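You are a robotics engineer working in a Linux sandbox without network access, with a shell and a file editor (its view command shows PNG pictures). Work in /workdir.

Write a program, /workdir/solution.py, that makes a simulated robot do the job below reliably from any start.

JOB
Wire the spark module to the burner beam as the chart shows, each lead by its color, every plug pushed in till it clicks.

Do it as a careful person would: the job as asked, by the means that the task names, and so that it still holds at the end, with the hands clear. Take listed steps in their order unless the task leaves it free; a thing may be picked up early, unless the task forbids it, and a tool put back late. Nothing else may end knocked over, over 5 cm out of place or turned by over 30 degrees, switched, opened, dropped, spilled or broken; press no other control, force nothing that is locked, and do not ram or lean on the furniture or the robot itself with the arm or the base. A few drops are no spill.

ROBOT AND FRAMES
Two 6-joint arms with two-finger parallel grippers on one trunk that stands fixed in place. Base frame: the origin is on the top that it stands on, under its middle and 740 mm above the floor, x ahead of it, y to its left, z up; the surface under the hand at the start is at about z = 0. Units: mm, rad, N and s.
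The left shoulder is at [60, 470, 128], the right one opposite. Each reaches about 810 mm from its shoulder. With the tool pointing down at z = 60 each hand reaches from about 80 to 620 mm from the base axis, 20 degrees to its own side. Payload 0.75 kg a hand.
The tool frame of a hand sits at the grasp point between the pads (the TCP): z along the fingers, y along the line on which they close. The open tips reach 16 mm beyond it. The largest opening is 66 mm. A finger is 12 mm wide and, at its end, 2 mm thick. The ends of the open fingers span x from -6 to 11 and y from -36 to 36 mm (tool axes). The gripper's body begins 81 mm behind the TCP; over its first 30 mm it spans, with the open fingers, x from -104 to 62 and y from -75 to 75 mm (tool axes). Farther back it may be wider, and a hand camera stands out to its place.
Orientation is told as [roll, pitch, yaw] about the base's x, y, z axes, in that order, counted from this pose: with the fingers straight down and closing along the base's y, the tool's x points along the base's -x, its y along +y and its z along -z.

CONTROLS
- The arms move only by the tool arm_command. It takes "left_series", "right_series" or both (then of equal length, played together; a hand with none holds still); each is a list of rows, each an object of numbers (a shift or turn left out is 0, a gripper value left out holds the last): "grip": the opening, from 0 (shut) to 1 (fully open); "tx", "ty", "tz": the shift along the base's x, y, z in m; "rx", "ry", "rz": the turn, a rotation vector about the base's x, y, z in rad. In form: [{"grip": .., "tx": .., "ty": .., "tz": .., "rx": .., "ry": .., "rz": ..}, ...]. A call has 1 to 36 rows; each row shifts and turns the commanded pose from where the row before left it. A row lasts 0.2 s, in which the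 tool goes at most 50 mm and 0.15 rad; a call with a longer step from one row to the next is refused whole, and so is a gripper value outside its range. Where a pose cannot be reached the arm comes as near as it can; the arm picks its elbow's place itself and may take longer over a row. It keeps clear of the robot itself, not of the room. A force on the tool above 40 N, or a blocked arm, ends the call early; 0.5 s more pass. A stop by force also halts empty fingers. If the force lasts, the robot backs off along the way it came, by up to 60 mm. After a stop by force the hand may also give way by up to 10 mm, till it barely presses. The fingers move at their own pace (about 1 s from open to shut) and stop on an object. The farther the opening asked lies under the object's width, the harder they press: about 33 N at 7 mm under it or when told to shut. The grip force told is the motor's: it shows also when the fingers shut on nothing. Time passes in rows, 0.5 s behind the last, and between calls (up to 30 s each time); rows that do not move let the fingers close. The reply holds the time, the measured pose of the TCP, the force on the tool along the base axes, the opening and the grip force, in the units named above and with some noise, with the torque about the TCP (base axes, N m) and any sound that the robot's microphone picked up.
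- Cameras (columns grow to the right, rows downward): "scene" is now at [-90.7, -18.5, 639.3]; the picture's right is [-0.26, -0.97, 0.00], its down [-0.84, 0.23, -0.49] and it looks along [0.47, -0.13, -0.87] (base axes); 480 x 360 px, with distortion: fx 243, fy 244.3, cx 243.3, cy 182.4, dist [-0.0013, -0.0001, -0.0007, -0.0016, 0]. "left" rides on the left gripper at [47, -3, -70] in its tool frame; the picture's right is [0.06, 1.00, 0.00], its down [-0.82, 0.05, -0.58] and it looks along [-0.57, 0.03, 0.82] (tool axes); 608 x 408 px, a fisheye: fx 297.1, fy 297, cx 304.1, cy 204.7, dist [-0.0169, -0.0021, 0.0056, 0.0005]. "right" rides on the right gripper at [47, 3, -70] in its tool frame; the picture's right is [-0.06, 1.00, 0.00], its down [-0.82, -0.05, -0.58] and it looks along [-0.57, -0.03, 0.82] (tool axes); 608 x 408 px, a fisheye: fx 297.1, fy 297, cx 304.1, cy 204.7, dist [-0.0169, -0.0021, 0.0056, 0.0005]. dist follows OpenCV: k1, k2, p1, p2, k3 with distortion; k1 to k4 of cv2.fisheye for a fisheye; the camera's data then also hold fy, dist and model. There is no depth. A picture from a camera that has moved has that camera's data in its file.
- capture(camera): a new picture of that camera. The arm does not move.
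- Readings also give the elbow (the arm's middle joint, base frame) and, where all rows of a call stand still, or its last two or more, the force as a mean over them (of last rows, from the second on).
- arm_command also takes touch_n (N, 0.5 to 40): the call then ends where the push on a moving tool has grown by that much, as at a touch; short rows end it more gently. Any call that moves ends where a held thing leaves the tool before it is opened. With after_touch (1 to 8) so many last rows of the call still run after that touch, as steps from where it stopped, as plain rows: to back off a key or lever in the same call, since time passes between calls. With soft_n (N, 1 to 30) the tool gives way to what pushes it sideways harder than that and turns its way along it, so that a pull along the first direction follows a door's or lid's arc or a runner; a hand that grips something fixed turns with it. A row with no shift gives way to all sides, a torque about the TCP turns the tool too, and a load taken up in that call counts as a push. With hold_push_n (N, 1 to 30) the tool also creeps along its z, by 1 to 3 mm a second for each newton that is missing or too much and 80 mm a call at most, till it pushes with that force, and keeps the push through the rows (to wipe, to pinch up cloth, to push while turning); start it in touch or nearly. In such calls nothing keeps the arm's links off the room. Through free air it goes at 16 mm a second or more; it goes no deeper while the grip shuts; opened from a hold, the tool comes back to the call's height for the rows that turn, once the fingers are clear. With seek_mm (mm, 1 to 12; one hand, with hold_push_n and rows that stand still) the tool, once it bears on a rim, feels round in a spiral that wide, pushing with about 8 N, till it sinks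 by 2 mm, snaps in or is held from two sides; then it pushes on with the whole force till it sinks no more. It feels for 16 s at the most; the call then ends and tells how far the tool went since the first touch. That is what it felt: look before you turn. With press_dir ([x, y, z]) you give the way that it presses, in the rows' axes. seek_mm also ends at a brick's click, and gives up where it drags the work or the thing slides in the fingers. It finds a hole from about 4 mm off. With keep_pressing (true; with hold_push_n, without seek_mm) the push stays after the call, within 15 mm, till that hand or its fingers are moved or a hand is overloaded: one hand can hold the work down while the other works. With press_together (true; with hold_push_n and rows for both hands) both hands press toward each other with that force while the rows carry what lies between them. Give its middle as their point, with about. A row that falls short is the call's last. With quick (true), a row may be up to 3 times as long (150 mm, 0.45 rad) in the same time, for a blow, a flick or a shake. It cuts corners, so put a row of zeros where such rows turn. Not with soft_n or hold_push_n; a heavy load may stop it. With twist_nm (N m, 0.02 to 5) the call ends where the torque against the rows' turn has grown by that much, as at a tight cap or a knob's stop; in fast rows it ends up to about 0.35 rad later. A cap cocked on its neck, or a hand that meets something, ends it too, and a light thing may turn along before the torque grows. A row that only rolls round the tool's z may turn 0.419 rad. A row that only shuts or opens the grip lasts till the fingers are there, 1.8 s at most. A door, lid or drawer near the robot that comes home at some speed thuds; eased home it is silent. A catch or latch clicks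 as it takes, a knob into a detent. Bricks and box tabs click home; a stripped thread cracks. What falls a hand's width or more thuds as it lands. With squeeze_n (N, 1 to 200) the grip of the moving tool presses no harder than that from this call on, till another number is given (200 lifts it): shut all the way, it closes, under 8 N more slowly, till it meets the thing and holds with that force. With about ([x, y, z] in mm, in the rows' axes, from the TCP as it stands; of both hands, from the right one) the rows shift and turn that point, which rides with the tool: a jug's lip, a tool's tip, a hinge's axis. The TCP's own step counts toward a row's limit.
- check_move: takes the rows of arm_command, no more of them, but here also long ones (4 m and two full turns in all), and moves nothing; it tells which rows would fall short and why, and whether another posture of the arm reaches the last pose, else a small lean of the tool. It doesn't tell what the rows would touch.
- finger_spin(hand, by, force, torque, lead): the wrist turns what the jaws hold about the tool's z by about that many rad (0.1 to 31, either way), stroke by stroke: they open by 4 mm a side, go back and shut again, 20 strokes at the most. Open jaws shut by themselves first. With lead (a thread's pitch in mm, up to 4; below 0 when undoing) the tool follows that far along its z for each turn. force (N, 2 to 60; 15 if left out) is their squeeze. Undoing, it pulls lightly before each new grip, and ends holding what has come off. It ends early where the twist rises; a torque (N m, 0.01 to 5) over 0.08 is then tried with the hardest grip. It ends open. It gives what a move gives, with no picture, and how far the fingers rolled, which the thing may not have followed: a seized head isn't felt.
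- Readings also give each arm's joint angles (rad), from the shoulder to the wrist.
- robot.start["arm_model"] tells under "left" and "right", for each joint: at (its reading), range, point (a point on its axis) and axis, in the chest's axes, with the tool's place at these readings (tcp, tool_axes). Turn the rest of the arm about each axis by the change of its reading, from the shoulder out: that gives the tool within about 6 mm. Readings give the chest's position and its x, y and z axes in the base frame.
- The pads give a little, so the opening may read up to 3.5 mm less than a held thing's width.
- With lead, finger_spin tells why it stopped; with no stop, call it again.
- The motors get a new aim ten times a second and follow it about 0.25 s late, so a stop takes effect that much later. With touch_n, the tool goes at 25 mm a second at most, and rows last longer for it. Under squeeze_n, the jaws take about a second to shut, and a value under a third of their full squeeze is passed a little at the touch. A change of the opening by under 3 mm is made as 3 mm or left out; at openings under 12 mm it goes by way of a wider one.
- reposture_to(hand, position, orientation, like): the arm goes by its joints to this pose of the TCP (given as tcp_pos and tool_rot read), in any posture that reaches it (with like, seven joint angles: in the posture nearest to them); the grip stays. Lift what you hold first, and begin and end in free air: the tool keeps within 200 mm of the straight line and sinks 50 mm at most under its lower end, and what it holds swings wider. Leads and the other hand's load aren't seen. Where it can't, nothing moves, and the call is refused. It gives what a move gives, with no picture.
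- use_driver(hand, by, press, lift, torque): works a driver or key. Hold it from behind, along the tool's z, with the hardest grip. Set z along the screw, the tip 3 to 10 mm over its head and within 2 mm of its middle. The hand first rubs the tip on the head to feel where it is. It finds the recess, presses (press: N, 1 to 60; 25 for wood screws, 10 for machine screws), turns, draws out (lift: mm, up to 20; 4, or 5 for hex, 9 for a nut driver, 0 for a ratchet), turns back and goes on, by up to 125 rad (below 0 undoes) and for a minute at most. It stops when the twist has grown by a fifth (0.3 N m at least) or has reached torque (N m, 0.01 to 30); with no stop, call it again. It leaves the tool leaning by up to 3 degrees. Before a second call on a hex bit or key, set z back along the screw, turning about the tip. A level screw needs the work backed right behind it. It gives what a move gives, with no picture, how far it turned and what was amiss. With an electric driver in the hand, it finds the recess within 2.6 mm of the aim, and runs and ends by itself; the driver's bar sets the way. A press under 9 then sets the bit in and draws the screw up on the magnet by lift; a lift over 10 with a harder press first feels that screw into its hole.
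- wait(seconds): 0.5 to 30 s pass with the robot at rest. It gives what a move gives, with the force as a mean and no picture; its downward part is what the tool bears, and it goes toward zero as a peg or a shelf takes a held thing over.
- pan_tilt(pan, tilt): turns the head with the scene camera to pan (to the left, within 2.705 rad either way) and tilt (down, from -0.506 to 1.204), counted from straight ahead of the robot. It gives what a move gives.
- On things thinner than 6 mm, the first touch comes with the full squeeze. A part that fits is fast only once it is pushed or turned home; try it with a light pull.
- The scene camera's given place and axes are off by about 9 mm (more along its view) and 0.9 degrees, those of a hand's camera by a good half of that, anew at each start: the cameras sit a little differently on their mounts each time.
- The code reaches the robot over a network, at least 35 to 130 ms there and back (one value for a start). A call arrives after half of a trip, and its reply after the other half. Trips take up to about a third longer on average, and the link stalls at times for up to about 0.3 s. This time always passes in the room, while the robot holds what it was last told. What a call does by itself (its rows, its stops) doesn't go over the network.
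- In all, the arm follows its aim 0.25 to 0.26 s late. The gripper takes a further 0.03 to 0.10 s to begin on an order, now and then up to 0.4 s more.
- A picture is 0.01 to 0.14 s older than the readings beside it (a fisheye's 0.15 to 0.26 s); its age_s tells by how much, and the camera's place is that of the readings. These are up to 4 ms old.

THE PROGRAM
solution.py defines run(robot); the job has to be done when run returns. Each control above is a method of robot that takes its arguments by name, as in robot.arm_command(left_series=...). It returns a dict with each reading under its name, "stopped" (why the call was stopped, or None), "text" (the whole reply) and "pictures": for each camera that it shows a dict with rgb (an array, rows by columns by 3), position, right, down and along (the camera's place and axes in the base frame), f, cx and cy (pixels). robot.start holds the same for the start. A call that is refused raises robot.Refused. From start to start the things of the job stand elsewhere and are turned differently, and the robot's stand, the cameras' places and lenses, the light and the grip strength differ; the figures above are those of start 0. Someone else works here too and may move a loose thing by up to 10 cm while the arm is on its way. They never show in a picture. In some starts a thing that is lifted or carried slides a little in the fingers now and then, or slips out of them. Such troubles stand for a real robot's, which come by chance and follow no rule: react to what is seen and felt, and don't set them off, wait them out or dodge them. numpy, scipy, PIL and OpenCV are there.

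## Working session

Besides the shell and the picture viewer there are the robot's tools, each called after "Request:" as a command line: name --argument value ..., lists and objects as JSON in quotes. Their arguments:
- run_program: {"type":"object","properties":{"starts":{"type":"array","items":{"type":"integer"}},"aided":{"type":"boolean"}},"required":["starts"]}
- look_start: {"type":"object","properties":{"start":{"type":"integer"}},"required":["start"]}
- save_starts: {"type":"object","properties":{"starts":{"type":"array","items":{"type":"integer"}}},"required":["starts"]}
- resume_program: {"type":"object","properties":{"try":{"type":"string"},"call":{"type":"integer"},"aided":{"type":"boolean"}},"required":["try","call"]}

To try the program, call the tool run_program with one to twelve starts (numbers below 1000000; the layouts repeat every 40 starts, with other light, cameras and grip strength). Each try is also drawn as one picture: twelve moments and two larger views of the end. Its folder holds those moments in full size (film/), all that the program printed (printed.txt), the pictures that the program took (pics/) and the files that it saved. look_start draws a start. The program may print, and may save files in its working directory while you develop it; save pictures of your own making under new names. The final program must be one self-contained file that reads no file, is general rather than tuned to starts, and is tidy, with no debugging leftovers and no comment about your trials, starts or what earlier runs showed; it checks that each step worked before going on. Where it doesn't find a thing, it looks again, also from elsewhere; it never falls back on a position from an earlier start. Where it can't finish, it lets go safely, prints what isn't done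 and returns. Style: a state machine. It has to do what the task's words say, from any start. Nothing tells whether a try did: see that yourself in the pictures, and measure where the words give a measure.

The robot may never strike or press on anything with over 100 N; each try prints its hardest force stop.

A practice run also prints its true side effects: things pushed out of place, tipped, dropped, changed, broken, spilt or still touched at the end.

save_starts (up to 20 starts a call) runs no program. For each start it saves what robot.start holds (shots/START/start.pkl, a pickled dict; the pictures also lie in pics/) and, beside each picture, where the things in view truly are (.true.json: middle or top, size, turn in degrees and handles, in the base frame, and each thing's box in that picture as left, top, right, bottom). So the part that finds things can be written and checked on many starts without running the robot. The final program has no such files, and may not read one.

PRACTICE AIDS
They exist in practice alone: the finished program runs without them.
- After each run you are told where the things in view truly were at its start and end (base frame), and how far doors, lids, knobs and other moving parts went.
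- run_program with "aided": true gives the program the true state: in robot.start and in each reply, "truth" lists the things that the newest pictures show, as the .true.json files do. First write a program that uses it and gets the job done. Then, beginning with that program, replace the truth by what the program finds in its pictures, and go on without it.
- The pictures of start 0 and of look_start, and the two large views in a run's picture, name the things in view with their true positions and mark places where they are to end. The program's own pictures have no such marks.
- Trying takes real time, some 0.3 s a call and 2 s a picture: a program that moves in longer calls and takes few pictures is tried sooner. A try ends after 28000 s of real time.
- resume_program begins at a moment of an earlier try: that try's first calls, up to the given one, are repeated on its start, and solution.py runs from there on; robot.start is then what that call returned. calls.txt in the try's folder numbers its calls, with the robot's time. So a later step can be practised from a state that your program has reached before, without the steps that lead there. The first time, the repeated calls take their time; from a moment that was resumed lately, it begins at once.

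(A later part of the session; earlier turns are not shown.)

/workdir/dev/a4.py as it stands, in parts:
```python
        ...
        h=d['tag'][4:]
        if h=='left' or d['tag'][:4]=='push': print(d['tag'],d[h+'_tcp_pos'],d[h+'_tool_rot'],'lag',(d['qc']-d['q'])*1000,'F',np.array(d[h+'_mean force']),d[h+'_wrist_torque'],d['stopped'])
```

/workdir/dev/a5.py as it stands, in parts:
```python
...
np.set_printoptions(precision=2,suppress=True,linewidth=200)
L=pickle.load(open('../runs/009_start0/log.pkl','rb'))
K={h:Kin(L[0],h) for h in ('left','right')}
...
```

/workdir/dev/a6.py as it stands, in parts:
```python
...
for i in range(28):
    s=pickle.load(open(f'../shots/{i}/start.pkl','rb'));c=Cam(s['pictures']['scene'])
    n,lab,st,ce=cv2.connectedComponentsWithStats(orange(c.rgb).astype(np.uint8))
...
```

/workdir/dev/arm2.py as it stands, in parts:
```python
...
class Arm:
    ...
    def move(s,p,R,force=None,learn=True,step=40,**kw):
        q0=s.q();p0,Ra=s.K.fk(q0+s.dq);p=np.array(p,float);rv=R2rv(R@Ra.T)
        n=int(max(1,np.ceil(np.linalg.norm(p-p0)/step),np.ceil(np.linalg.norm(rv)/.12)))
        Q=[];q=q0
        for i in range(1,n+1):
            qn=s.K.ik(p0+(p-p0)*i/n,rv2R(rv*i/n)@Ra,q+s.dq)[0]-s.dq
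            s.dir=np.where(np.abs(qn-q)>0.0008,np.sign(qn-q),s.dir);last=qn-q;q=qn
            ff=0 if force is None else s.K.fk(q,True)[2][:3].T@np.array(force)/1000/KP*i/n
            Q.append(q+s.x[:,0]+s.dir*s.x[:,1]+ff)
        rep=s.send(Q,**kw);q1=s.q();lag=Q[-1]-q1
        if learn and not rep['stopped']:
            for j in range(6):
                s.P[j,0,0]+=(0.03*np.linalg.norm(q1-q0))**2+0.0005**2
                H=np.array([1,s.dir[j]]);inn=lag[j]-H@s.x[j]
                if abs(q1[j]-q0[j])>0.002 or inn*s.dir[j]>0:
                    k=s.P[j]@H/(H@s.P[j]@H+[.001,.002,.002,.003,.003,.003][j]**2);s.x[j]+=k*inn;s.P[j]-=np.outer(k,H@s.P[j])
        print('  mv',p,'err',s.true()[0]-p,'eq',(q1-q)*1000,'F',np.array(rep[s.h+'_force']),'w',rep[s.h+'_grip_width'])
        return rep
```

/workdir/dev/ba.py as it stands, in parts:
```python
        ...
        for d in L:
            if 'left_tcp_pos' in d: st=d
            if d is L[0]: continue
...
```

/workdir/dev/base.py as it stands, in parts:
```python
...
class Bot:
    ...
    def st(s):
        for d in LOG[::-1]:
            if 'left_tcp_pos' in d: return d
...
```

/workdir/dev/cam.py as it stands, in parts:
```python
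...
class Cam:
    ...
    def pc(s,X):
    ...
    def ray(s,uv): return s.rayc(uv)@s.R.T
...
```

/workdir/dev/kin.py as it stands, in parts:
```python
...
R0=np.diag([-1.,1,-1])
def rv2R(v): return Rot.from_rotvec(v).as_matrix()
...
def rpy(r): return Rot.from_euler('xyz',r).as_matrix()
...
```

View /workdir/v/a.png

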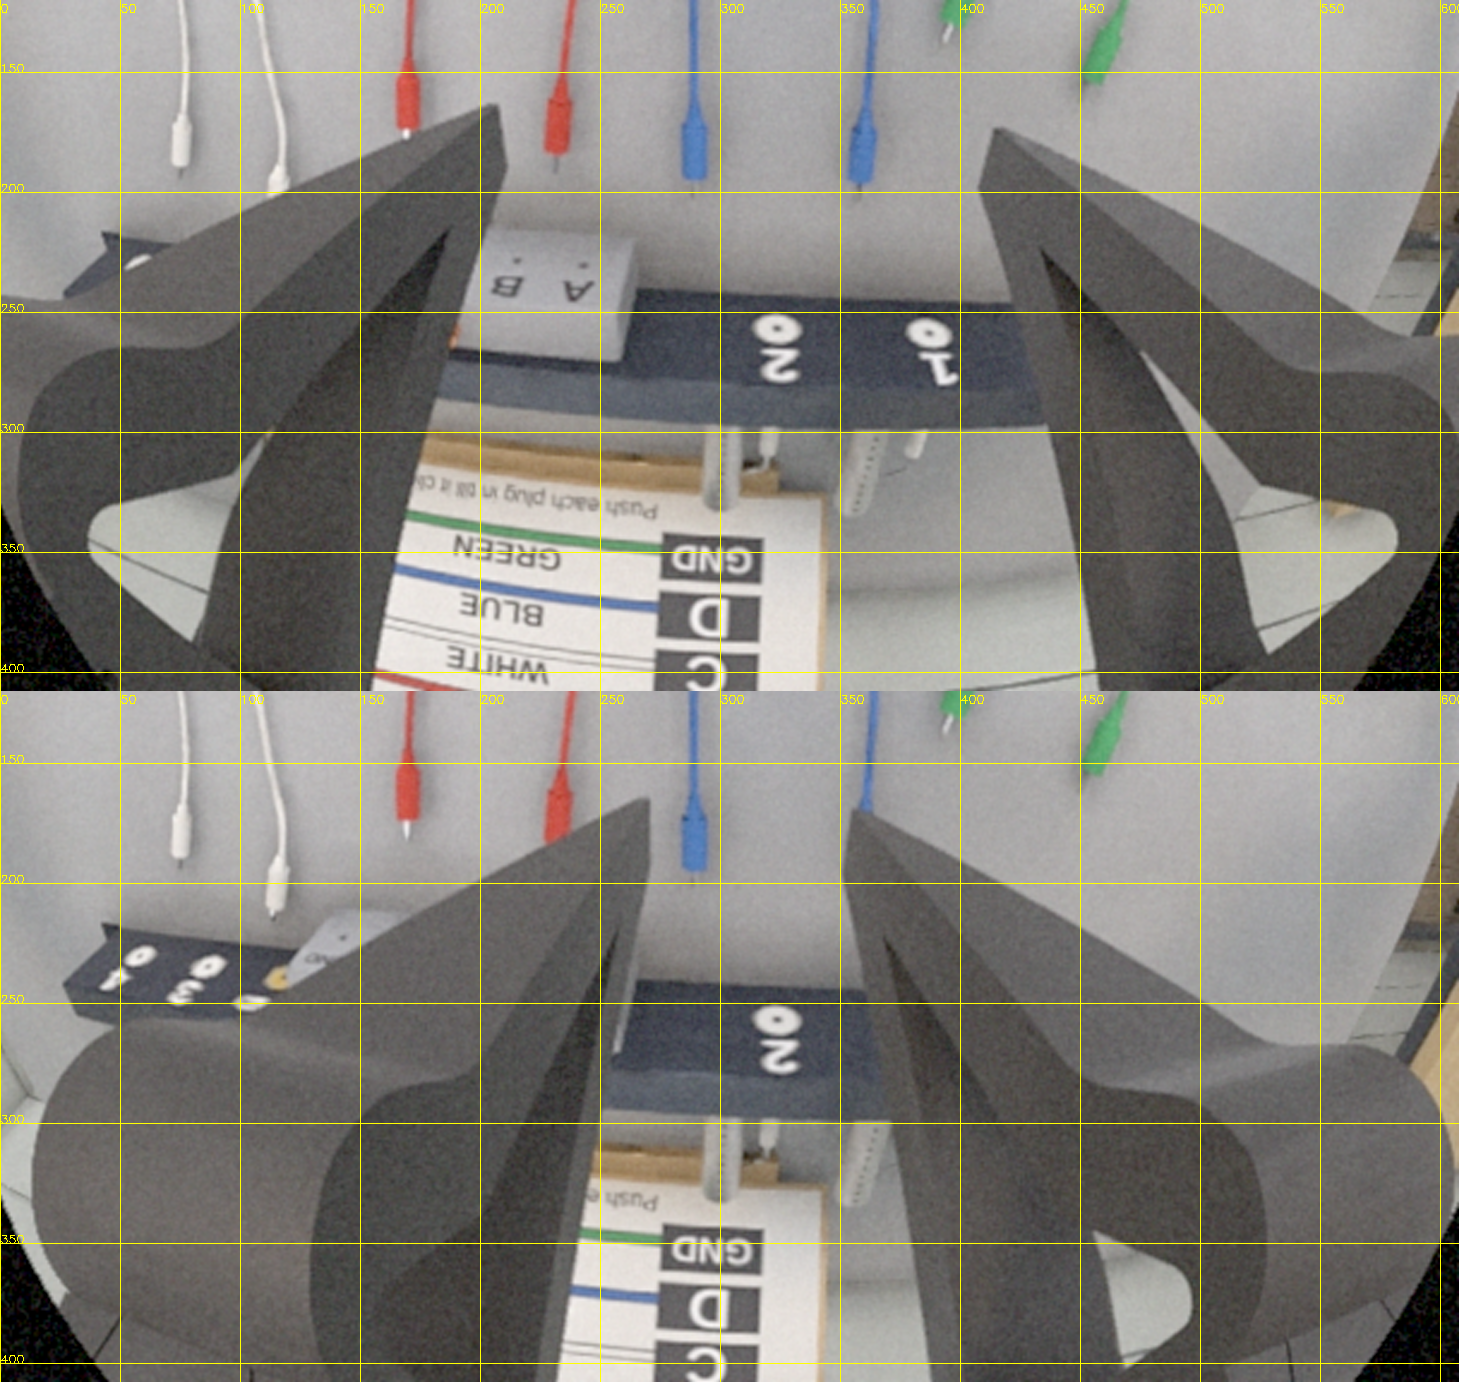

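```bash
cd /workdir/dev; cat > fing.py <<'E'
from cam import *
import pickle
from scipy.optimize import least_squares
from scipy import ndimage as ndi
np.set_printoptions(precision=2,suppress=True,linewidth=200)
D=[]
def add(h,p,st,key):
    c=Cam(p);t=np.array(st[h+'_tcp_pos']);R=rpy(st[h+'_tool_rot'])@R0
    c.p=np.array([47,-3 if h=='left' else 3,-70.]) if 0 else R.T@(c.p-t);c.R=R.T@c.R
    D.append((c,st[h+'_grip_width'],key))
for i in range(28):
    s=pickle.load(open(f'../shots/{i}/start.pkl','rb'))
    for h in('left','right'): add(h,s['pictures'][h],s,(i,h))
for d in pickle.load(open('../runs/009_start0/log.pkl','rb')):
    if 'left_tcp_pos' in d: st=d
    if d['tag']=='fing':
        for h,p in d['pictures'].items():
            if st[h+'_grip_width']>5: add(h,p,st,(0,h))
for h in('left','right'): print(np.mean([d[0].p for d in D if d[2][1]==h],0),np.std([d[0].p for d in D if d[2][1]==h],0),np.round(np.mean([d[0].R for d in D if d[2][1]==h],0),4).tolist())
c=D[0][0]
def sym(a,b,w):
    ra,rb=c.ray(a),c.ray(b);A=np.c_[ra,-rb];t=np.linalg.lstsq(A,[0,-w,0],rcond=None)[0];return c.p+ra*t[0],c.p+rb*t[1]
print(sym((207.5,163.3),(413.5,173),66),sym((211,189),(407.5,198),66),sym((156,400),(456,400),66))
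def segs(m,w):
    # m: xr,zr,xf,zf,xb,t,xo,yo
    o=[]
    for sg in(-1,1):
        y=sg*w/2
        Pr=np.array([m[0],y,m[1]]);Pf=np.array([m[2],y,m[3]]);Pb=np.array([m[4],y,-30]);Pt=Pr+[0,sg*m[5],0];Po=np.array([m[6],y+sg*m[7],-15])
        for a,b,ts in((Po,Pt,np.linspace(.1,.93,10)),(Pt,Pr,[.5]),(Pr,Pf,np.linspace(.15,.85,8)),(Pf,Pb,np.linspace(.05,.8,10))):
            for t in ts: o.append((a+(b-a)*t,b-a,sg))
    return np.array([x[0] for x in o]),np.array([x[1] for x in o]),np.array([x[2] for x in o])
def outline(c,x,m,w):
    X,T,sg=segs(m,w);R=rv2R(x[3:])@c.R
    uv=c.pc((X-c.p-x[:3])@R);t=c.pc((X+T*.01-c.p-x[:3])@R)-uv;t/=np.linalg.norm(t,axis=1)[:,None]
    return uv,np.c_[t[:,1],-t[:,0]]*-sg[:,None]
def samp(F,p): return ndi.map_coordinates(F,[p[...,1],p[...,0]],order=1,mode='nearest')
def edges(F,uv,n,reach):
    s=np.arange(-reach-1,reach+1.01,.5);v=samp(F,uv[:,None]+s[None,:,None]*n[:,None]);g=(v[:,:-2]-v[:,2:]);s=s[1:-1]
    k=1+g[:,1:-1].argmax(1);i=np.arange(len(g));a,b,c_=g[i,k-1],g[i,k],g[i,k+1]
    return s[k]+.5*np.clip(.5*(a-c_)/np.minimum(a-2*b+c_,-1e-6),-1,1),b
m=np.array([3,16,-6,16,-20,2,15,14.])
keys=sorted({d[2] for d in D});X={k:np.zeros(6) for k in keys}
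F=[-cv2.GaussianBlur(d[0].rgb.astype(np.float32).mean(2),(0,0),.7) for d in D]
r0,r1,r2=sym((207.5,163.3),(413.5,173),66),sym((211,189),(407.5,198),66),sym((156,400),(456,400),66)
m[:4]=r0[0][0],r0[0][2],r1[0][0],r1[0][2];b=(r2[0]+r2[1])/2;m[4]=m[2]+(b[0]-m[2])*(-30-m[3])/(b[2]-m[3])
# outer edge from start 0 left
def f(z):
    mm=m.copy();mm[6:]=z;o=[]
    for w,pts in((66,[(116,201),(527,226)]),(26,[(125,242),(500,250)])):
        for sg,p in zip((-1,1),pts):
            a=np.array([mm[0],sg*(w/2+2),mm[1]]);b=np.array([z[0],sg*(w/2+z[1]),-15]);n=np.cross(a-c.p,b-c.p);o.append(300*n@c.ray(p)/np.linalg.norm(n))
    return o
m[6:]=least_squares(f,m[6:]).x;print(m)
G=np.array([[x,y,z,0,0,0] for x in np.arange(-16,16.1,1.5) for y in np.arange(-9,9.1,1) for z in np.arange(-18,18.1,3)])
for d,Fi in list(zip(D,F))[:56]:
    c,w,k=d;P,T,sg=segs(m,w);_,n=outline(c,np.zeros(6),m,w)
    uv=c.pc((P[None]-c.p-G[:,None,:3])@c.R)
    sc=np.clip(samp(Fi,uv-2.5*n)-samp(Fi,uv+2.5*n),-10,40).sum(1);X[k]=G[sc.argmax()].copy()
for it,reach in enumerate((4,3,2,2,2)):
    E=[]
    for (c,w,k),Fi in zip(D,F):
        uv,n=outline(c,X[k],m,w);o,g=edges(Fi,uv,n,reach);E.append((uv+o[:,None]*n,n,np.clip((g-6)/15,0,1)))
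    def f(z):
        o=[]
        for (c,w,k),(t,n,wt) in zip(D,E):
            j=keys.index(k);o.append(((outline(c,z[8+6*j:14+6*j],z[:8],w)[0]-t)*n).sum(1)*wt/.3)
        return np.r_[np.concatenate(o),(z[8:].reshape(-1,6)/[5,5,5,.006,.006,.006]).ravel()]
    from scipy.sparse import lil_matrix
    z=np.r_[m,np.ravel([X[k] for k in keys])];N=len(E[0][0]);S=lil_matrix((N*len(D)+6*len(keys),len(z)),dtype=int)
    for i,d in enumerate(D): j=keys.index(d[2]);S[N*i:N*i+N,:8]=1;S[N*i:N*i+N,8+6*j:14+6*j]=1
    for j in range(6*len(keys)): S[N*len(D)+j,8+j]=1
    r=least_squares(f,z,jac_sparsity=S,loss='soft_l1',x_scale='jac',max_nfev=12);z=r.x;m=z[:8]
    for j,k in enumerate(keys): X[k]=z[8+6*j:14+6*j]
    A=z[8:].reshape(-1,6)*[1,1,1,57.3,57.3,57.3];print(m,np.std(r.fun[:N*len(D)])*.3,A.mean(0),A.std(0))
print(X[(0,'left')],X[(0,'right')]);print(np.c_[A[::2],A[1::2]][:12])
E
time python3 fing.py
```

```text
[ 47.06  -2.87 -69.83] [1.28 0.61 1.26] [[0.0602, -0.8166, -0.574], [0.9982, 0.0493, 0.0345], [0.0001, -0.5751, 0.8181]]
[ 47.17   2.84 -70.3 ] [0.4  0.32 0.38] [[-0.0597, -0.8168, -0.5738], [0.9982, -0.0489, -0.0342], [-0.0002, -0.5749, 0.8182]]
(array([  4.12, -31.29,  10.44]), array([ 4.66, 34.7 , 10.72])) (array([ -5.3 , -31.05,  10.2 ]), array([-4.94, 34.95, 10.43])) (array([-16.32, -31.09, -55.31]), array([-16.14,  34.9 , -54.56]))
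[  4.12  10.44  -5.3   10.2  -12.05   2.    12.17   7.19]
[  4.35  10.7   -5.2   10.15 -12.07   2.36  11.9    6.65] 0.7761244265901572 [-2.56 -0.12 -5.96 -0.01 -0.05  0.01] [4.42 3.26 5.23 0.13 0.12 0.14]
[  4.58  10.57  -5.18  10.29 -12.14   2.01  11.73   7.  ] 0.4612935578337138 [-2.57 -0.13 -5.87 -0.02 -0.07  0.03] [4.4  3.25 5.33 0.22 0.14 0.29]
[  5.43  13.57  -4.54  13.67 -11.96   1.63  12.69   9.38] 0.2636074525767749 [-1.93 -0.22 -2.83 -0.06 -0.03  0.02] [4.17 2.58 5.41 0.58 0.37 0.38]
[  7.16  16.93  -2.81  17.03 -10.82   1.63  14.81  11.66] 0.2666340325358528 [-0.25 -0.25  0.49 -0.07  0.01  0.  ] [4.14 2.43 5.45 0.71 0.46 0.42]
[  7.27  16.32  -2.71  16.43 -10.58   1.63  14.53  12.19] 0.28675390107266524 [-0.12 -0.22 -0.11 -0.06 -0.01  0.01] [4.13 2.37 5.45 0.71 0.48 0.43]
[ 1.87 -1.03  5.19  0.    0.01  0.01] [ 1.53 -0.48 -5.79 -0.02  0.    0.01]
[[  1.87  -1.03   5.19   0.06   0.69   0.76   1.53  -0.48  -5.79  -0.9    0.04   0.5 ]
 [  0.22   2.86   2.52  -0.54  -0.73  -0.04  -0.88  -1.32  -2.29   0.01   0.11   0.22]
 [ -1.18   1.53  -4.89  -0.18  -0.29   0.1    3.67  -8.31  -0.81   0.28  -0.12   0.53]
 [  1.84  -2.09  -0.85   1.69   0.58   0.05  -5.15   1.44   6.39  -1.04  -0.2   -0.14]
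 [  4.29  -2.72  -3.74   0.82   1.13   0.56  -1.49  -3.75   5.46   0.26   0.03   0.29]
 [ -1.99   2.53   4.56  -0.16  -0.03   0.06   1.5    0.24   0.71  -0.8   -0.01  -0.23]
 [ -0.68  -0.18   1.07   0.75   0.57   0.18  -0.6    1.33   1.65  -1.29   0.43  -0.01]
 [ -6.9    0.15   2.85   0.71  -0.63  -0.15  -0.16   0.86   3.27  -0.66  -0.27  -0.96]
 [  1.71   0.17  -3.36   1.05  -0.05   0.77   2.27   0.37   1.82  -0.6    0.34   0.18]
 [  2.09   0.56  -2.54  -0.41   0.14   0.09   6.95   3.18 -13.12  -2.17   0.87  -1.35]
 [ -9.29  -0.6   -0.08   0.81  -1.05   0.08   2.31  -2.52  -6.05   0.09   0.09   0.39]
 [ 13.07   0.18 -13.4    1.29   0.59  -0.27  -4.93  -2.72   3.04   0.17  -0.99   0.7 ]]
real	0m35.197s
user	0m33.815s
sys	0m1.548s
```

```bash
cd /workdir; ls; ls dev runs; cat dev/base.py dev/kin.py dev/cam.py
```

```text
dev
pics
runs
shots
solution.py
start0
v
dev:
a1.py
a2.py
a3.py
a4.py
a5.py
a6.py
arm.py
arm2.py
ba.pkl
ba.py
ba2.pkl
ba2.py
ba3.py
base.py
cam.py
e1.py
e2.py
e3.py
e4.py
e5.py
e6.py
e7.py
e8.py
fing.py
kin.py
mont.py
ortho.pkl
show.py

runs:
002_start1
004_start0
005_start0
006_start0
007_start0
008_start0
009_start0
010_start0
011_start0
import numpy as np, pickle, cv2, time
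from scipy.spatial.transform import Rotation as Rot
R0=np.diag([-1.,1,-1])
LOG=[]
def rpy(r): return Rot.from_euler('xyz',r).as_matrix()
class Bot:
    def __init__(s,robot):
        s.r=robot; s.last=robot.start; s.note(robot.start,'start')
    def note(s,rep,tag):
        s.last=rep
        d={k:v for k,v in rep.items() if k!='pictures'}
        d['tag']=tag
        d['pictures']={c:dict(p) for c,p in (rep.get('pictures') or {}).items()}
        LOG.append(d)
        return rep
    def pose(s,h):
        return np.array(s.st[h+'_tcp_pos']),rpy(s.st[h+'_tool_rot'])
    @property
    def st(s):
        for d in LOG[::-1]:
            if 'left_tcp_pos' in d: return d
    def rel(s,h,d=(0,0,0),rv=(0,0,0),n=None,grip=None,still=0,tag='',**kw):
        d=np.array(d,float);rv=np.array(rv,float)
        n=n or int(max(1,np.ceil(np.linalg.norm(d)/40),np.ceil(np.linalg.norm(rv)/0.12)))
        row=dict(zip(['tx','ty','tz','rx','ry','rz'],[float(x) for x in np.r_[d/1000/n,rv/n]]))
        if grip is not None: row['grip']=grip
        t=time.time()
        rep=s.r.arm_command(**{h+'_series':[dict(row) for _ in range(n)]+[{'tx':0.0} for _ in range(still)]},**kw)
        s.note(rep,tag)
        print(tag,h,'d',d.round(1),'->',rep[h+'_tcp_pos'],rep[h+'_tool_rot'],'F',rep[h+'_force'],'w',rep[h+'_grip_width'],rep['stopped'],list(rep.get('pictures') or []),'t',rep['time_s'],round(time.time()-t,1))
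        return rep
    def to(s,h,p,r=(0,0,0),**kw):
        p0,R=s.pose(h)
        return s.rel(h,np.array(p)-p0,Rot.from_matrix(rpy(r)@R.T).as_rotvec(),**kw)
    def cap(s,c,tag=''):
        t=time.time()
        rep=s.r.capture(camera=c); s.note(rep,tag); print('cap',c,tag,round(time.time()-t,1)); return rep['pictures'][c]
def dump(): pickle.dump(LOG,open('log.pkl','wb'))
import numpy as np
from scipy.spatial.transform import Rotation as Rot
R0=np.diag([-1.,1,-1])
def rv2R(v): return Rot.from_rotvec(v).as_matrix()
def R2rv(R): return Rot.from_matrix(R).as_rotvec()
def rpy(r): return Rot.from_euler('xyz',r).as_matrix()
IDX=[0,1,3,4,5,6]
class Kin:
    def __init__(s,start,h):
        m=start['arm_model'][h]; C=np.array(start['chest axes']).T; c=np.array(start['chest position'])
        s.at=np.array(m['at'])[IDX]; s.pt=np.array(m['point'])[IDX]@C.T+c
        s.ax=np.array(m['axis'])[IDX]@C.T; s.ax/=np.linalg.norm(s.ax,axis=1)[:,None]
        s.rng=np.array(m['range'])[IDX]
        s.p0=C@np.array(m['tcp'])+c; U,_,V=np.linalg.svd(C@np.array(m['tool_axes']).T); s.R0=U@V
    def fk(s,q,jac=False):
        R=np.eye(3);t=np.zeros(3);A=[];P=[]
        for i in range(6):
            A.append(R@s.ax[i]);P.append(R@s.pt[i]+t)
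            Ri=rv2R(s.ax[i]*(q[i]-s.at[i]))
            t=t+R@(s.pt[i]-Ri@s.pt[i]);R=R@Ri
        p=R@s.p0+t;Rt=R@s.R0
        if not jac: return p,Rt
        A=np.array(A);P=np.array(P)
        return p,Rt,np.vstack([np.cross(A,p-P).T,A.T])
    def ik(s,p,R,q):
        q=np.array(q,float)
        for _ in range(60):
            p1,R1,J=s.fk(q,True); e=np.r_[p-p1,200*R2rv(R@R1.T)]
            if np.abs(e).max()<1e-3: break
            J=J*np.array([1,1,1,200,200,200])[:,None]
            dq=np.linalg.solve(J.T@J+4*np.eye(6),J.T@e)
            q+=dq/max(1,np.abs(dq).max()/0.3)
            q=np.clip(q,s.rng[:,0],s.rng[:,1])
        return q,np.abs(e).max()
import numpy as np, cv2
from kin import *
class Cam:
    def __init__(s,p):
        s.rgb=p['rgb']; s.p=np.array(p['position'],float)
        R=np.array([p['right'],p['down'],p['along']],float).T; U,_,V=np.linalg.svd(R); s.R=U@V
        s.f=np.array([p['f'],p['fy']]); s.c=np.array([p['cx'],p['cy']]); s.k=np.array(p['dist']); s.fish=p['model']=='fisheye'
    def pc(s,X):
        X=np.asarray(X,float)
        if s.fish:
            r=np.hypot(X[...,0],X[...,1])+1e-9; t=np.arctan2(r,X[...,2]); t2=t*t; k=s.k
            d=t*(1+t2*(k[0]+t2*(k[1]+t2*(k[2]+t2*k[3]))))
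            return X[...,:2]*(d/r)[...,None]*s.f+s.c
        x=X[...,0]/X[...,2];y=X[...,1]/X[...,2];r2=x*x+y*y;k=s.k
        g=1+r2*(k[0]+r2*(k[1]+r2*k[4]))
        return np.stack([x*g+2*k[2]*x*y+k[3]*(r2+2*x*x),y*g+k[2]*(r2+2*y*y)+2*k[3]*x*y],-1)*s.f+s.c
    def proj(s,X): return s.pc((np.asarray(X,float)-s.p)@s.R)
    def rayc(s,uv):
        m=(np.asarray(uv,float)-s.c)/s.f
        if s.fish:
            d=np.hypot(m[...,0],m[...,1])+1e-9;t=d.copy();k=s.k
            for _ in range(8):
                t2=t*t;t=d/(1+t2*(k[0]+t2*(k[1]+t2*(k[2]+t2*k[3]))))
            return np.concatenate([m*(np.sin(t)/d)[...,None],np.cos(t)[...,None]],-1)
        v=np.concatenate([m,np.ones_like(m[...,:1])],-1); return v/np.linalg.norm(v,axis=-1,keepdims=True)
    def ray(s,uv): return s.rayc(uv)@s.R.T
    def hit(s,uv,z):
        r=s.ray(uv); return s.p+r*((z-s.p[2])/r[...,2])[...,None]
    def rect(s,o,a,b,ar,br,res):
        A,B=np.meshgrid(np.arange(ar[0],ar[1],res),np.arange(br[0],br[1],res))
        uv=s.proj(np.array(o)+A[...,None]*np.array(a)+B[...,None]*np.array(b)).astype(np.float32)
        return cv2.remap(s.rgb,uv[...,0],uv[...,1],cv2.INTER_CUBIC)
```

```bash
cd /workdir; cat dev/arm2.py; cat dev/e7.py; cat dev/mont.py dev/show.py
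```

```text
np.set_printoptions(precision=1,suppress=True,linewidth=200)
KP=np.array([170,250,350,100,160,30.])
class Arm:
    def __init__(s,b,h,dq):
        s.b,s.h=b,h; s.K=Kin(b.r.start,h); s.dq=np.radians(dq)
        s.cp=b.pose(h)[0]; s.cR=R0.copy()
        s.x=np.c_[np.zeros(6),[2.5,17,8,3,4,3]]/1000
        s.P=np.array([np.diag([8,f])**2 for f in [1,4,2,1,1,1]])/1e6
        s.dir=np.zeros(6)
    def q(s):
        p,R=s.b.pose(s.h); return s.K.ik(p,R@R0,np.array(s.b.st[s.h+'_joint angles'])[IDX])[0]
    def true(s): return s.K.fk(s.q()+s.dq)
    def qc(s): return s.K.ik(s.cp,s.cR,s.q())[0]
    def send(s,Q,grip=None,still=1,tag='',**kw):
        rows=[]
        for q in Q:
            p,R=s.K.fk(q);d=p-s.cp;r=R2rv(R@s.cR.T);n=int(max(1,np.ceil(np.linalg.norm(d)/48),np.ceil(np.linalg.norm(r)/.14)))
            rows+=[dict(zip(['tx','ty','tz','rx','ry','rz'],map(float,np.r_[d/1000/n,r/n]))) for _ in range(n)];s.cp,s.cR=p,R
        rows+=[{'tx':0.} for _ in range(still)]
        if grip is not None: rows[0]['grip']=grip
        rep=s.b.note(s.b.r.arm_command(**{s.h+'_series':rows},**kw),tag)
        if rep['stopped']:
            print('STOP',rep['stopped']); s.cp,R=s.b.pose(s.h); s.cR=R@R0
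        ex={k:v for k,v in rep.items() if 'sound' in k or 'heard' in k or 'micro' in k}
        if ex or 'click' in rep['text']: print(ex,[l for l in rep['text'].split('\n') if 'click' in l])
        return rep
    def move(s,p,R,force=None,learn=True,step=40,**kw):
        q0=s.q();p0,Ra=s.K.fk(q0+s.dq);p=np.array(p,float);rv=R2rv(R@Ra.T)
        n=int(max(1,np.ceil(np.linalg.norm(p-p0)/step),np.ceil(np.linalg.norm(rv)/.12)))
        Q=[];q=q0
        for i in range(1,n+1):
            qn=s.K.ik(p0+(p-p0)*i/n,rv2R(rv*i/n)@Ra,q+s.dq)[0]-s.dq
            s.dir=np.where(np.abs(qn-q)>0.0008,np.sign(qn-q),s.dir);last=qn-q;q=qn
            ff=0 if force is None else s.K.fk(q,True)[2][:3].T@np.array(force)/1000/KP*i/n
            Q.append(q+s.x[:,0]+s.dir*s.x[:,1]+ff)
        rep=s.send(Q,**kw);q1=s.q();lag=Q[-1]-q1
        if learn and not rep['stopped']:
            for j in range(6):
                s.P[j,0,0]+=(0.03*np.linalg.norm(q1-q0))**2+0.0005**2
                H=np.array([1,s.dir[j]]);inn=lag[j]-H@s.x[j]
                if abs(q1[j]-q0[j])>0.002 or inn*s.dir[j]>0:
                    k=s.P[j]@H/(H@s.P[j]@H+[.001,.002,.002,.003,.003,.003][j]**2);s.x[j]+=k*inn;s.P[j]-=np.outer(k,H@s.P[j])
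        print('  mv',p,'err',s.true()[0]-p,'eq',(q1-q)*1000,'F',np.array(rep[s.h+'_force']),'w',rep[s.h+'_grip_width'])
        return rep
def run(robot):
    b=Bot(robot)
    try:
        l=Arm(b,'left',[-2.69,-0.85,0.21,6.39,0.78,-1.27])
        R=rpy([0,0,-0.03])@rpy([0,-0.5,0])@R0
        l.move([375,100,60],R,grip=0.5)
        l.move([375,100,35],R);l.move([375,100,27],R);l.move([375,100,23.5],R)
        l.send([],grip=0,still=3)
        l.move([375,100,50],R)
        def tip():
            b.cap('left')
            t=[t for t in b.last['truth'] if t['name']=='blue plug' and t['centre'][2]>15][0]
            y=np.radians(t['yaw']+90);print(t['centre'],t['yaw'],t['tilt'],t['foot_top_z'])
            return np.array(t['centre'])+25*np.array([np.cos(y),np.sin(y),0])
        l.move([400,145,50],R)
        hole=np.array([471.3,144.85,34.])
        offs=[]
        for gap in (25,15,8,3):
            offs.append(tip()-l.true()[0]);off=np.mean(offs[-2:],0)
            l.move(hole-[gap,0,0]-off,R)
        print('tip',tip())
        for d in range(-1,15,2):
            l.move(hole+[d,0,0]-off,R,learn=False)
            if abs(b.st['left_force'][0])>28: break
        print('tip',tip())
        for f in (5,10,15):
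            rep=l.move(hole+[13,0,0]-off,R,learn=False,force=[f,0,0])
            if abs(b.st['left_force'][0])>28: break
        print('tip',tip())
    finally: dump()
import sys,cv2,numpy as np
def mont(files,cols,out,scale=1,crop=None,lab=None):
    ims=[]
    for i,f in enumerate(files):
        im=cv2.imread(f) if isinstance(f,str) else f.copy()
        if crop: im=im[crop[1]:crop[3],crop[0]:crop[2]]
        if scale!=1: im=cv2.resize(im,None,fx=scale,fy=scale,interpolation=cv2.INTER_CUBIC if scale>1 else cv2.INTER_AREA)
        im=im.copy()
        if lab: cv2.putText(im,str(lab[i]),(3,14),0,0.5,(0,255,255),1)
        ims.append(im)
    h=max(i.shape[0] for i in ims);w=max(i.shape[1] for i in ims)
    rows=(len(ims)+cols-1)//cols
    M=np.zeros((rows*h,cols*w,3),np.uint8)
    for i,im in enumerate(ims):
        M[i//cols*h:i//cols*h+im.shape[0],i%cols*w:i%cols*w+im.shape[1]]=im
    cv2.imwrite(out,M)
import sys,pickle,glob
from mont import *
r=sorted(glob.glob(f'/workdir/runs/{sys.argv[1]}_*'))[0]
f=[x for x in sorted(glob.glob(r+'/pics/*.png')) if '000_' not in x]
sel=eval('f'+(sys.argv[2] if len(sys.argv)>2 else ''))
sc=float(sys.argv[3]) if len(sys.argv)>3 else 1
mont(sel,int(2.5/sc),'/workdir/v/a.png',scale=sc,lab=[x.split('/')[-1][:-4] for x in sel])
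print(len(f))
```

```bash
cd /workdir; cat dev/fing.py; cat dev/e8.py; cat shots/0/pics/000_scene.true.json | head -60
```

```text
from cam import *
import pickle
from scipy.optimize import least_squares
from scipy import ndimage as ndi
np.set_printoptions(precision=2,suppress=True,linewidth=200)
D=[]
def add(h,p,st,key):
    c=Cam(p);t=np.array(st[h+'_tcp_pos']);R=rpy(st[h+'_tool_rot'])@R0
    c.p=np.array([47,-3 if h=='left' else 3,-70.]) if 0 else R.T@(c.p-t);c.R=R.T@c.R
    D.append((c,st[h+'_grip_width'],key))
for i in range(28):
    s=pickle.load(open(f'../shots/{i}/start.pkl','rb'))
    for h in('left','right'): add(h,s['pictures'][h],s,(i,h))
for d in pickle.load(open('../runs/009_start0/log.pkl','rb')):
    if 'left_tcp_pos' in d: st=d
    if d['tag']=='fing':
        for h,p in d['pictures'].items():
            if st[h+'_grip_width']>5: add(h,p,st,(0,h))
for h in('left','right'): print(np.mean([d[0].p for d in D if d[2][1]==h],0),np.std([d[0].p for d in D if d[2][1]==h],0),np.round(np.mean([d[0].R for d in D if d[2][1]==h],0),4).tolist())
c=D[0][0]
def sym(a,b,w):
    ra,rb=c.ray(a),c.ray(b);A=np.c_[ra,-rb];t=np.linalg.lstsq(A,[0,-w,0],rcond=None)[0];return c.p+ra*t[0],c.p+rb*t[1]
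print(sym((207.5,163.3),(413.5,173),66),sym((211,189),(407.5,198),66),sym((156,400),(456,400),66))
def segs(m,w):
    # m: xr,zr,xf,zf,xb,t,xo,yo
    o=[]
    for sg in(-1,1):
        y=sg*w/2
        Pr=np.array([m[0],y,m[1]]);Pf=np.array([m[2],y,m[3]]);Pb=np.array([m[4],y,-30]);Pt=Pr+[0,sg*m[5],0];Po=np.array([m[6],y+sg*m[7],-15])
        for a,b,ts in((Po,Pt,np.linspace(.1,.93,10)),(Pt,Pr,[.5]),(Pr,Pf,np.linspace(.15,.85,8)),(Pf,Pb,np.linspace(.05,.8,10))):
            for t in ts: o.append((a+(b-a)*t,b-a,sg))
    return np.array([x[0] for x in o]),np.array([x[1] for x in o]),np.array([x[2] for x in o])
def outline(c,x,m,w):
    X,T,sg=segs(m,w);R=rv2R(x[3:])@c.R
    uv=c.pc((X-c.p-x[:3])@R);t=c.pc((X+T*.01-c.p-x[:3])@R)-uv;t/=np.linalg.norm(t,axis=1)[:,None]
    return uv,np.c_[t[:,1],-t[:,0]]*-sg[:,None]
def samp(F,p): return ndi.map_coordinates(F,[p[...,1],p[...,0]],order=1,mode='nearest')
def edges(F,uv,n,reach):
    s=np.arange(-reach-1,reach+1.01,.5);v=samp(F,uv[:,None]+s[None,:,None]*n[:,None]);g=(v[:,:-2]-v[:,2:]);s=s[1:-1]
    k=1+g[:,1:-1].argmax(1);i=np.arange(len(g));a,b,c_=g[i,k-1],g[i,k],g[i,k+1]
    return s[k]+.5*np.clip(.5*(a-c_)/np.minimum(a-2*b+c_,-1e-6),-1,1),b
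m=np.array([3,16,-6,16,-20,2,15,14.])
keys=sorted({d[2] for d in D});X={k:np.zeros(6) for k in keys}
F=[-cv2.GaussianBlur(d[0].rgb.astype(np.float32).mean(2),(0,0),.7) for d in D]
r0,r1,r2=sym((207.5,163.3),(413.5,173),66),sym((211,189),(407.5,198),66),sym((156,400),(456,400),66)
m[:4]=r0[0][0],r0[0][2],r1[0][0],r1[0][2];b=(r2[0]+r2[1])/2;m[4]=m[2]+(b[0]-m[2])*(-30-m[3])/(b[2]-m[3])
# outer edge from start 0 left
def f(z):
    mm=m.copy();mm[6:]=z;o=[]
    for w,pts in((66,[(116,201),(527,226)]),(26,[(125,242),(500,250)])):
        for sg,p in zip((-1,1),pts):
            a=np.array([mm[0],sg*(w/2+2),mm[1]]);b=np.array([z[0],sg*(w/2+z[1]),-15]);n=np.cross(a-c.p,b-c.p);o.append(300*n@c.ray(p)/np.linalg.norm(n))
    return o
m[6:]=least_squares(f,m[6:]).x;print(m)
G=np.array([[x,y,z,0,0,0] for x in np.arange(-16,16.1,1.5) for y in np.arange(-9,9.1,1) for z in np.arange(-18,18.1,3)])
for d,Fi in list(zip(D,F))[:56]:
    c,w,k=d;P,T,sg=segs(m,w);_,n=outline(c,np.zeros(6),m,w)
    uv=c.pc((P[None]-c.p-G[:,None,:3])@c.R)
    sc=np.clip(samp(Fi,uv-2.5*n)-samp(Fi,uv+2.5*n),-10,40).sum(1);X[k]=G[sc.argmax()].copy()
for it,reach in enumerate((4,3,2,2,2)):
    E=[]
    for (c,w,k),Fi in zip(D,F):
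        uv,n=outline(c,X[k],m,w);o,g=edges(Fi,uv,n,reach);E.append((uv+o[:,None]*n,n,np.clip((g-6)/15,0,1)))
    def f(z):
        o=[]
        for (c,w,k),(t,n,wt) in zip(D,E):
            j=keys.index(k);o.append(((outline(c,z[8+6*j:14+6*j],z[:8],w)[0]-t)*n).sum(1)*wt/.3)
        return np.r_[np.concatenate(o),(z[8:].reshape(-1,6)/[5,5,5,.006,.006,.006]).ravel()]
    from scipy.sparse import lil_matrix
    z=np.r_[m,np.ravel([X[k] for k in keys])];N=len(E[0][0]);S=lil_matrix((N*len(D)+6*len(keys),len(z)),dtype=int)
    for i,d in enumerate(D): j=keys.index(d[2]);S[N*i:N*i+N,:8]=1;S[N*i:N*i+N,8+6*j:14+6*j]=1
    for j in range(6*len(keys)): S[N*len(D)+j,8+j]=1
    r=least_squares(f,z,jac_sparsity=S,loss='soft_l1',x_scale='jac',max_nfev=12);z=r.x;m=z[:8]
    for j,k in enumerate(keys): X[k]=z[8+6*j:14+6*j]
    A=z[8:].reshape(-1,6)*[1,1,1,57.3,57.3,57.3];print(m,np.std(r.fun[:N*len(D)])*.3,A.mean(0),A.std(0))
print(X[(0,'left')],X[(0,'right')]);print(np.c_[A[::2],A[1::2]][:12])
def run(robot):
    b=Bot(robot)
    try:
        l=Arm(b,'left',[-2.69,-0.85,0.21,6.39,0.78,-1.27])
        R=rpy([0,0,-0.03])@rpy([0,-0.5,0])@R0
        l.move([375,100,60],R,grip=0.5)
        l.move([375,100,35],R);l.move([375,100,27],R);l.move([375,100,23.5],R)
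        l.send([],grip=0,still=3)
        l.move([375,100,50],R)
        def tip(tag=''):
            b.cap('left',tag)
            t=[t for t in b.last['truth'] if t['name']=='blue plug' and t['centre'][2]>15][0]
            y=np.radians(t['yaw']+90);e=np.radians(t['tilt']-90)
            r=np.array(t['centre'])+25*np.array([np.cos(y),np.sin(y),0]);print('TIP',tag,r-hole,t['yaw'],t['tilt'],t['foot_top_z'],np.array(b.st['left_force']));return r
        l.move([400,145,50],R)
        for hole,o in [([472,144.85,32.],o) for o in ([0,2,0],[0,-3,0],[0,0,3],[0,0,-3],[0,4,0])]+[([440,-32.5,32.],o) for o in ([0,0,0],[0,2,0],[0,0,-2],[0,-3,0],[0,0,3])]:
            hole=np.array(hole);offs=[];print('TEST',o)
            if hole[0]<450 and not any(o): l.move([370,100,70],R);l.move([370,-32,70],R);l.move([378,-32,52],R)
            for gap in (15,8,3):
                offs.append(tip('ap')-l.true()[0]);off=np.mean(offs[-2:],0)
                l.move(hole+o-[gap,0,0]-off,R)
            tip('before')
            l.move(hole+o+[5,0,0]-off,R,learn=False,step=2)
            tip('after')
            l.move(hole+o-[24,0,0]-off,R,step=10)
    finally: dump()
{"time_s": 0.0, "things": [{"name": "red lead", "centre": [256.0, -71.0, 3.0], "corners": [[194.0, -35.0, 2.0], [185.0, -87.0, 2.0], [344.0, -123.0, 6.0], [354.0, -44.0, 6.0]], "top_z": 6.0, "box": [214, 158, 247, 212]}, {"name": "red plug", "centre": [377.0, -47.0, 7.0], "size": [13.0, 13.0, 50.0], "yaw": -97.0, "tilt": 90, "foot_top_z": [0.0, 13.0], "box": [212, 148, 216, 161]}, {"name": "red plug", "centre": [367.0, -126.0, 7.0], "size": [13.0, 13.0, 50.0], "yaw": -97.0, "tilt": 90, "foot_top_z": [0.0, 13.0], "box": [237, 145, 242, 159]}, {"name": "yellow lead", "centre": [127.0, -283.0, 3.0], "corners": [[216.0, -234.0, 6.0], [56.0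, -266.0, 2.0], [59.0, -311.0, 2.0], [225.0, -313.0, 6.0]], "top_z": 6.0, "box": [287, 176, 336, 236]}, {"name": "yellow plug", "centre": [239.0, -232.0, 7.0], "size": [13.0, 13.0, 50.0], "yaw": -84.0, "tilt": 90, "foot_top_z": [0.0, 13.0], "box": [281, 171, 289, 185]}, {"name": "yellow plug", "centre": [248.0, -311.0, 7.0], "size": [13.0, 13.0, 50.0], "yaw": -84.0, "tilt": 90, "foot_top_z": [0.0, 13.0], "box": [305, 163, 313, 177]}, {"name": "blue lead", "centre": [269.0, 55.0, 3.0], "corners": [[361.0, 99.0, 6.0], [206.0, 83.0, 2.0], [203.0, 23.0, 2.0], [364.0, 19.0, 6.0]], "top_z": 6.0, "box": [168, 162, 205, 217]}, {"name": "blue plug", "centre": [384.0, 100.0, 7.0], "size": [13.0, 13.0, 50.0], "yaw": -88.0, "tilt": 90, "foot_top_z": [0.0, 13.0], "box": [165, 156, 170, 169]}, {"name": "blue plug", "centre": [387.0, 19.0, 7.0], "size": [13.0, 13.0, 50.0], "yaw": -88.0, "tilt": 90, "foot_top_z": [0.0, 13.0], "box": [190, 149, 196, 163]}, {"name": "white lead", "centre": [295.0, -246.0, 3.0], "corners": [[215.0, -231.0, 2.0], [215.0, -263.0, 2.0], [372.0, -291.0, 6.0], [404.0, -218.0, 6.0]], "top_z": 6.0, "box": [263, 136, 299, 187]}, {"name": "white plug", "centre": [425.0, -228.0, 6.0], "size": [13.0, 13.0, 50.0], "yaw": -114.0, "tilt": 90, "foot_top_z": [0.0, 13.0], "box": [262, 126, 267, 136]}, {"name": "white plug", "centre": [393.0, -300.0, 7.0], "size": [13.0, 13.0, 50.0], "yaw": -114.0, "tilt": 90, "foot_top_z": [0.0, 13.0], "box": [287, 128, 291, 140]}, {"name": "green lead", "centre": [199.0, 203.0, 3.0], "corners": [[141.0, 247.0, 2.0], [125.0, 195.0, 2.0], [280.0, 141.0, 6.0], [300.0, 219.0, 6.0]], "top_z": 6.0, "box": [118, 196, 157, 258]}, {"name": "green plug", "centre": [322.0, 213.0, 7.0], "size": [13.0, 13.0, 50.0], "yaw": -104.0, "tilt": 90, "foot_top_z":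 [0.0, 13.0], "box": [127, 181, 134, 196]}, {"name": "green plug", "centre": [303.0, 136.0, 7.0], "size": [13.0, 13.0, 50.0], "yaw": -104.0, "tilt": 90, "foot_top_z": [0.0, 13.0], "box": [155, 180, 161, 196]}]}
```

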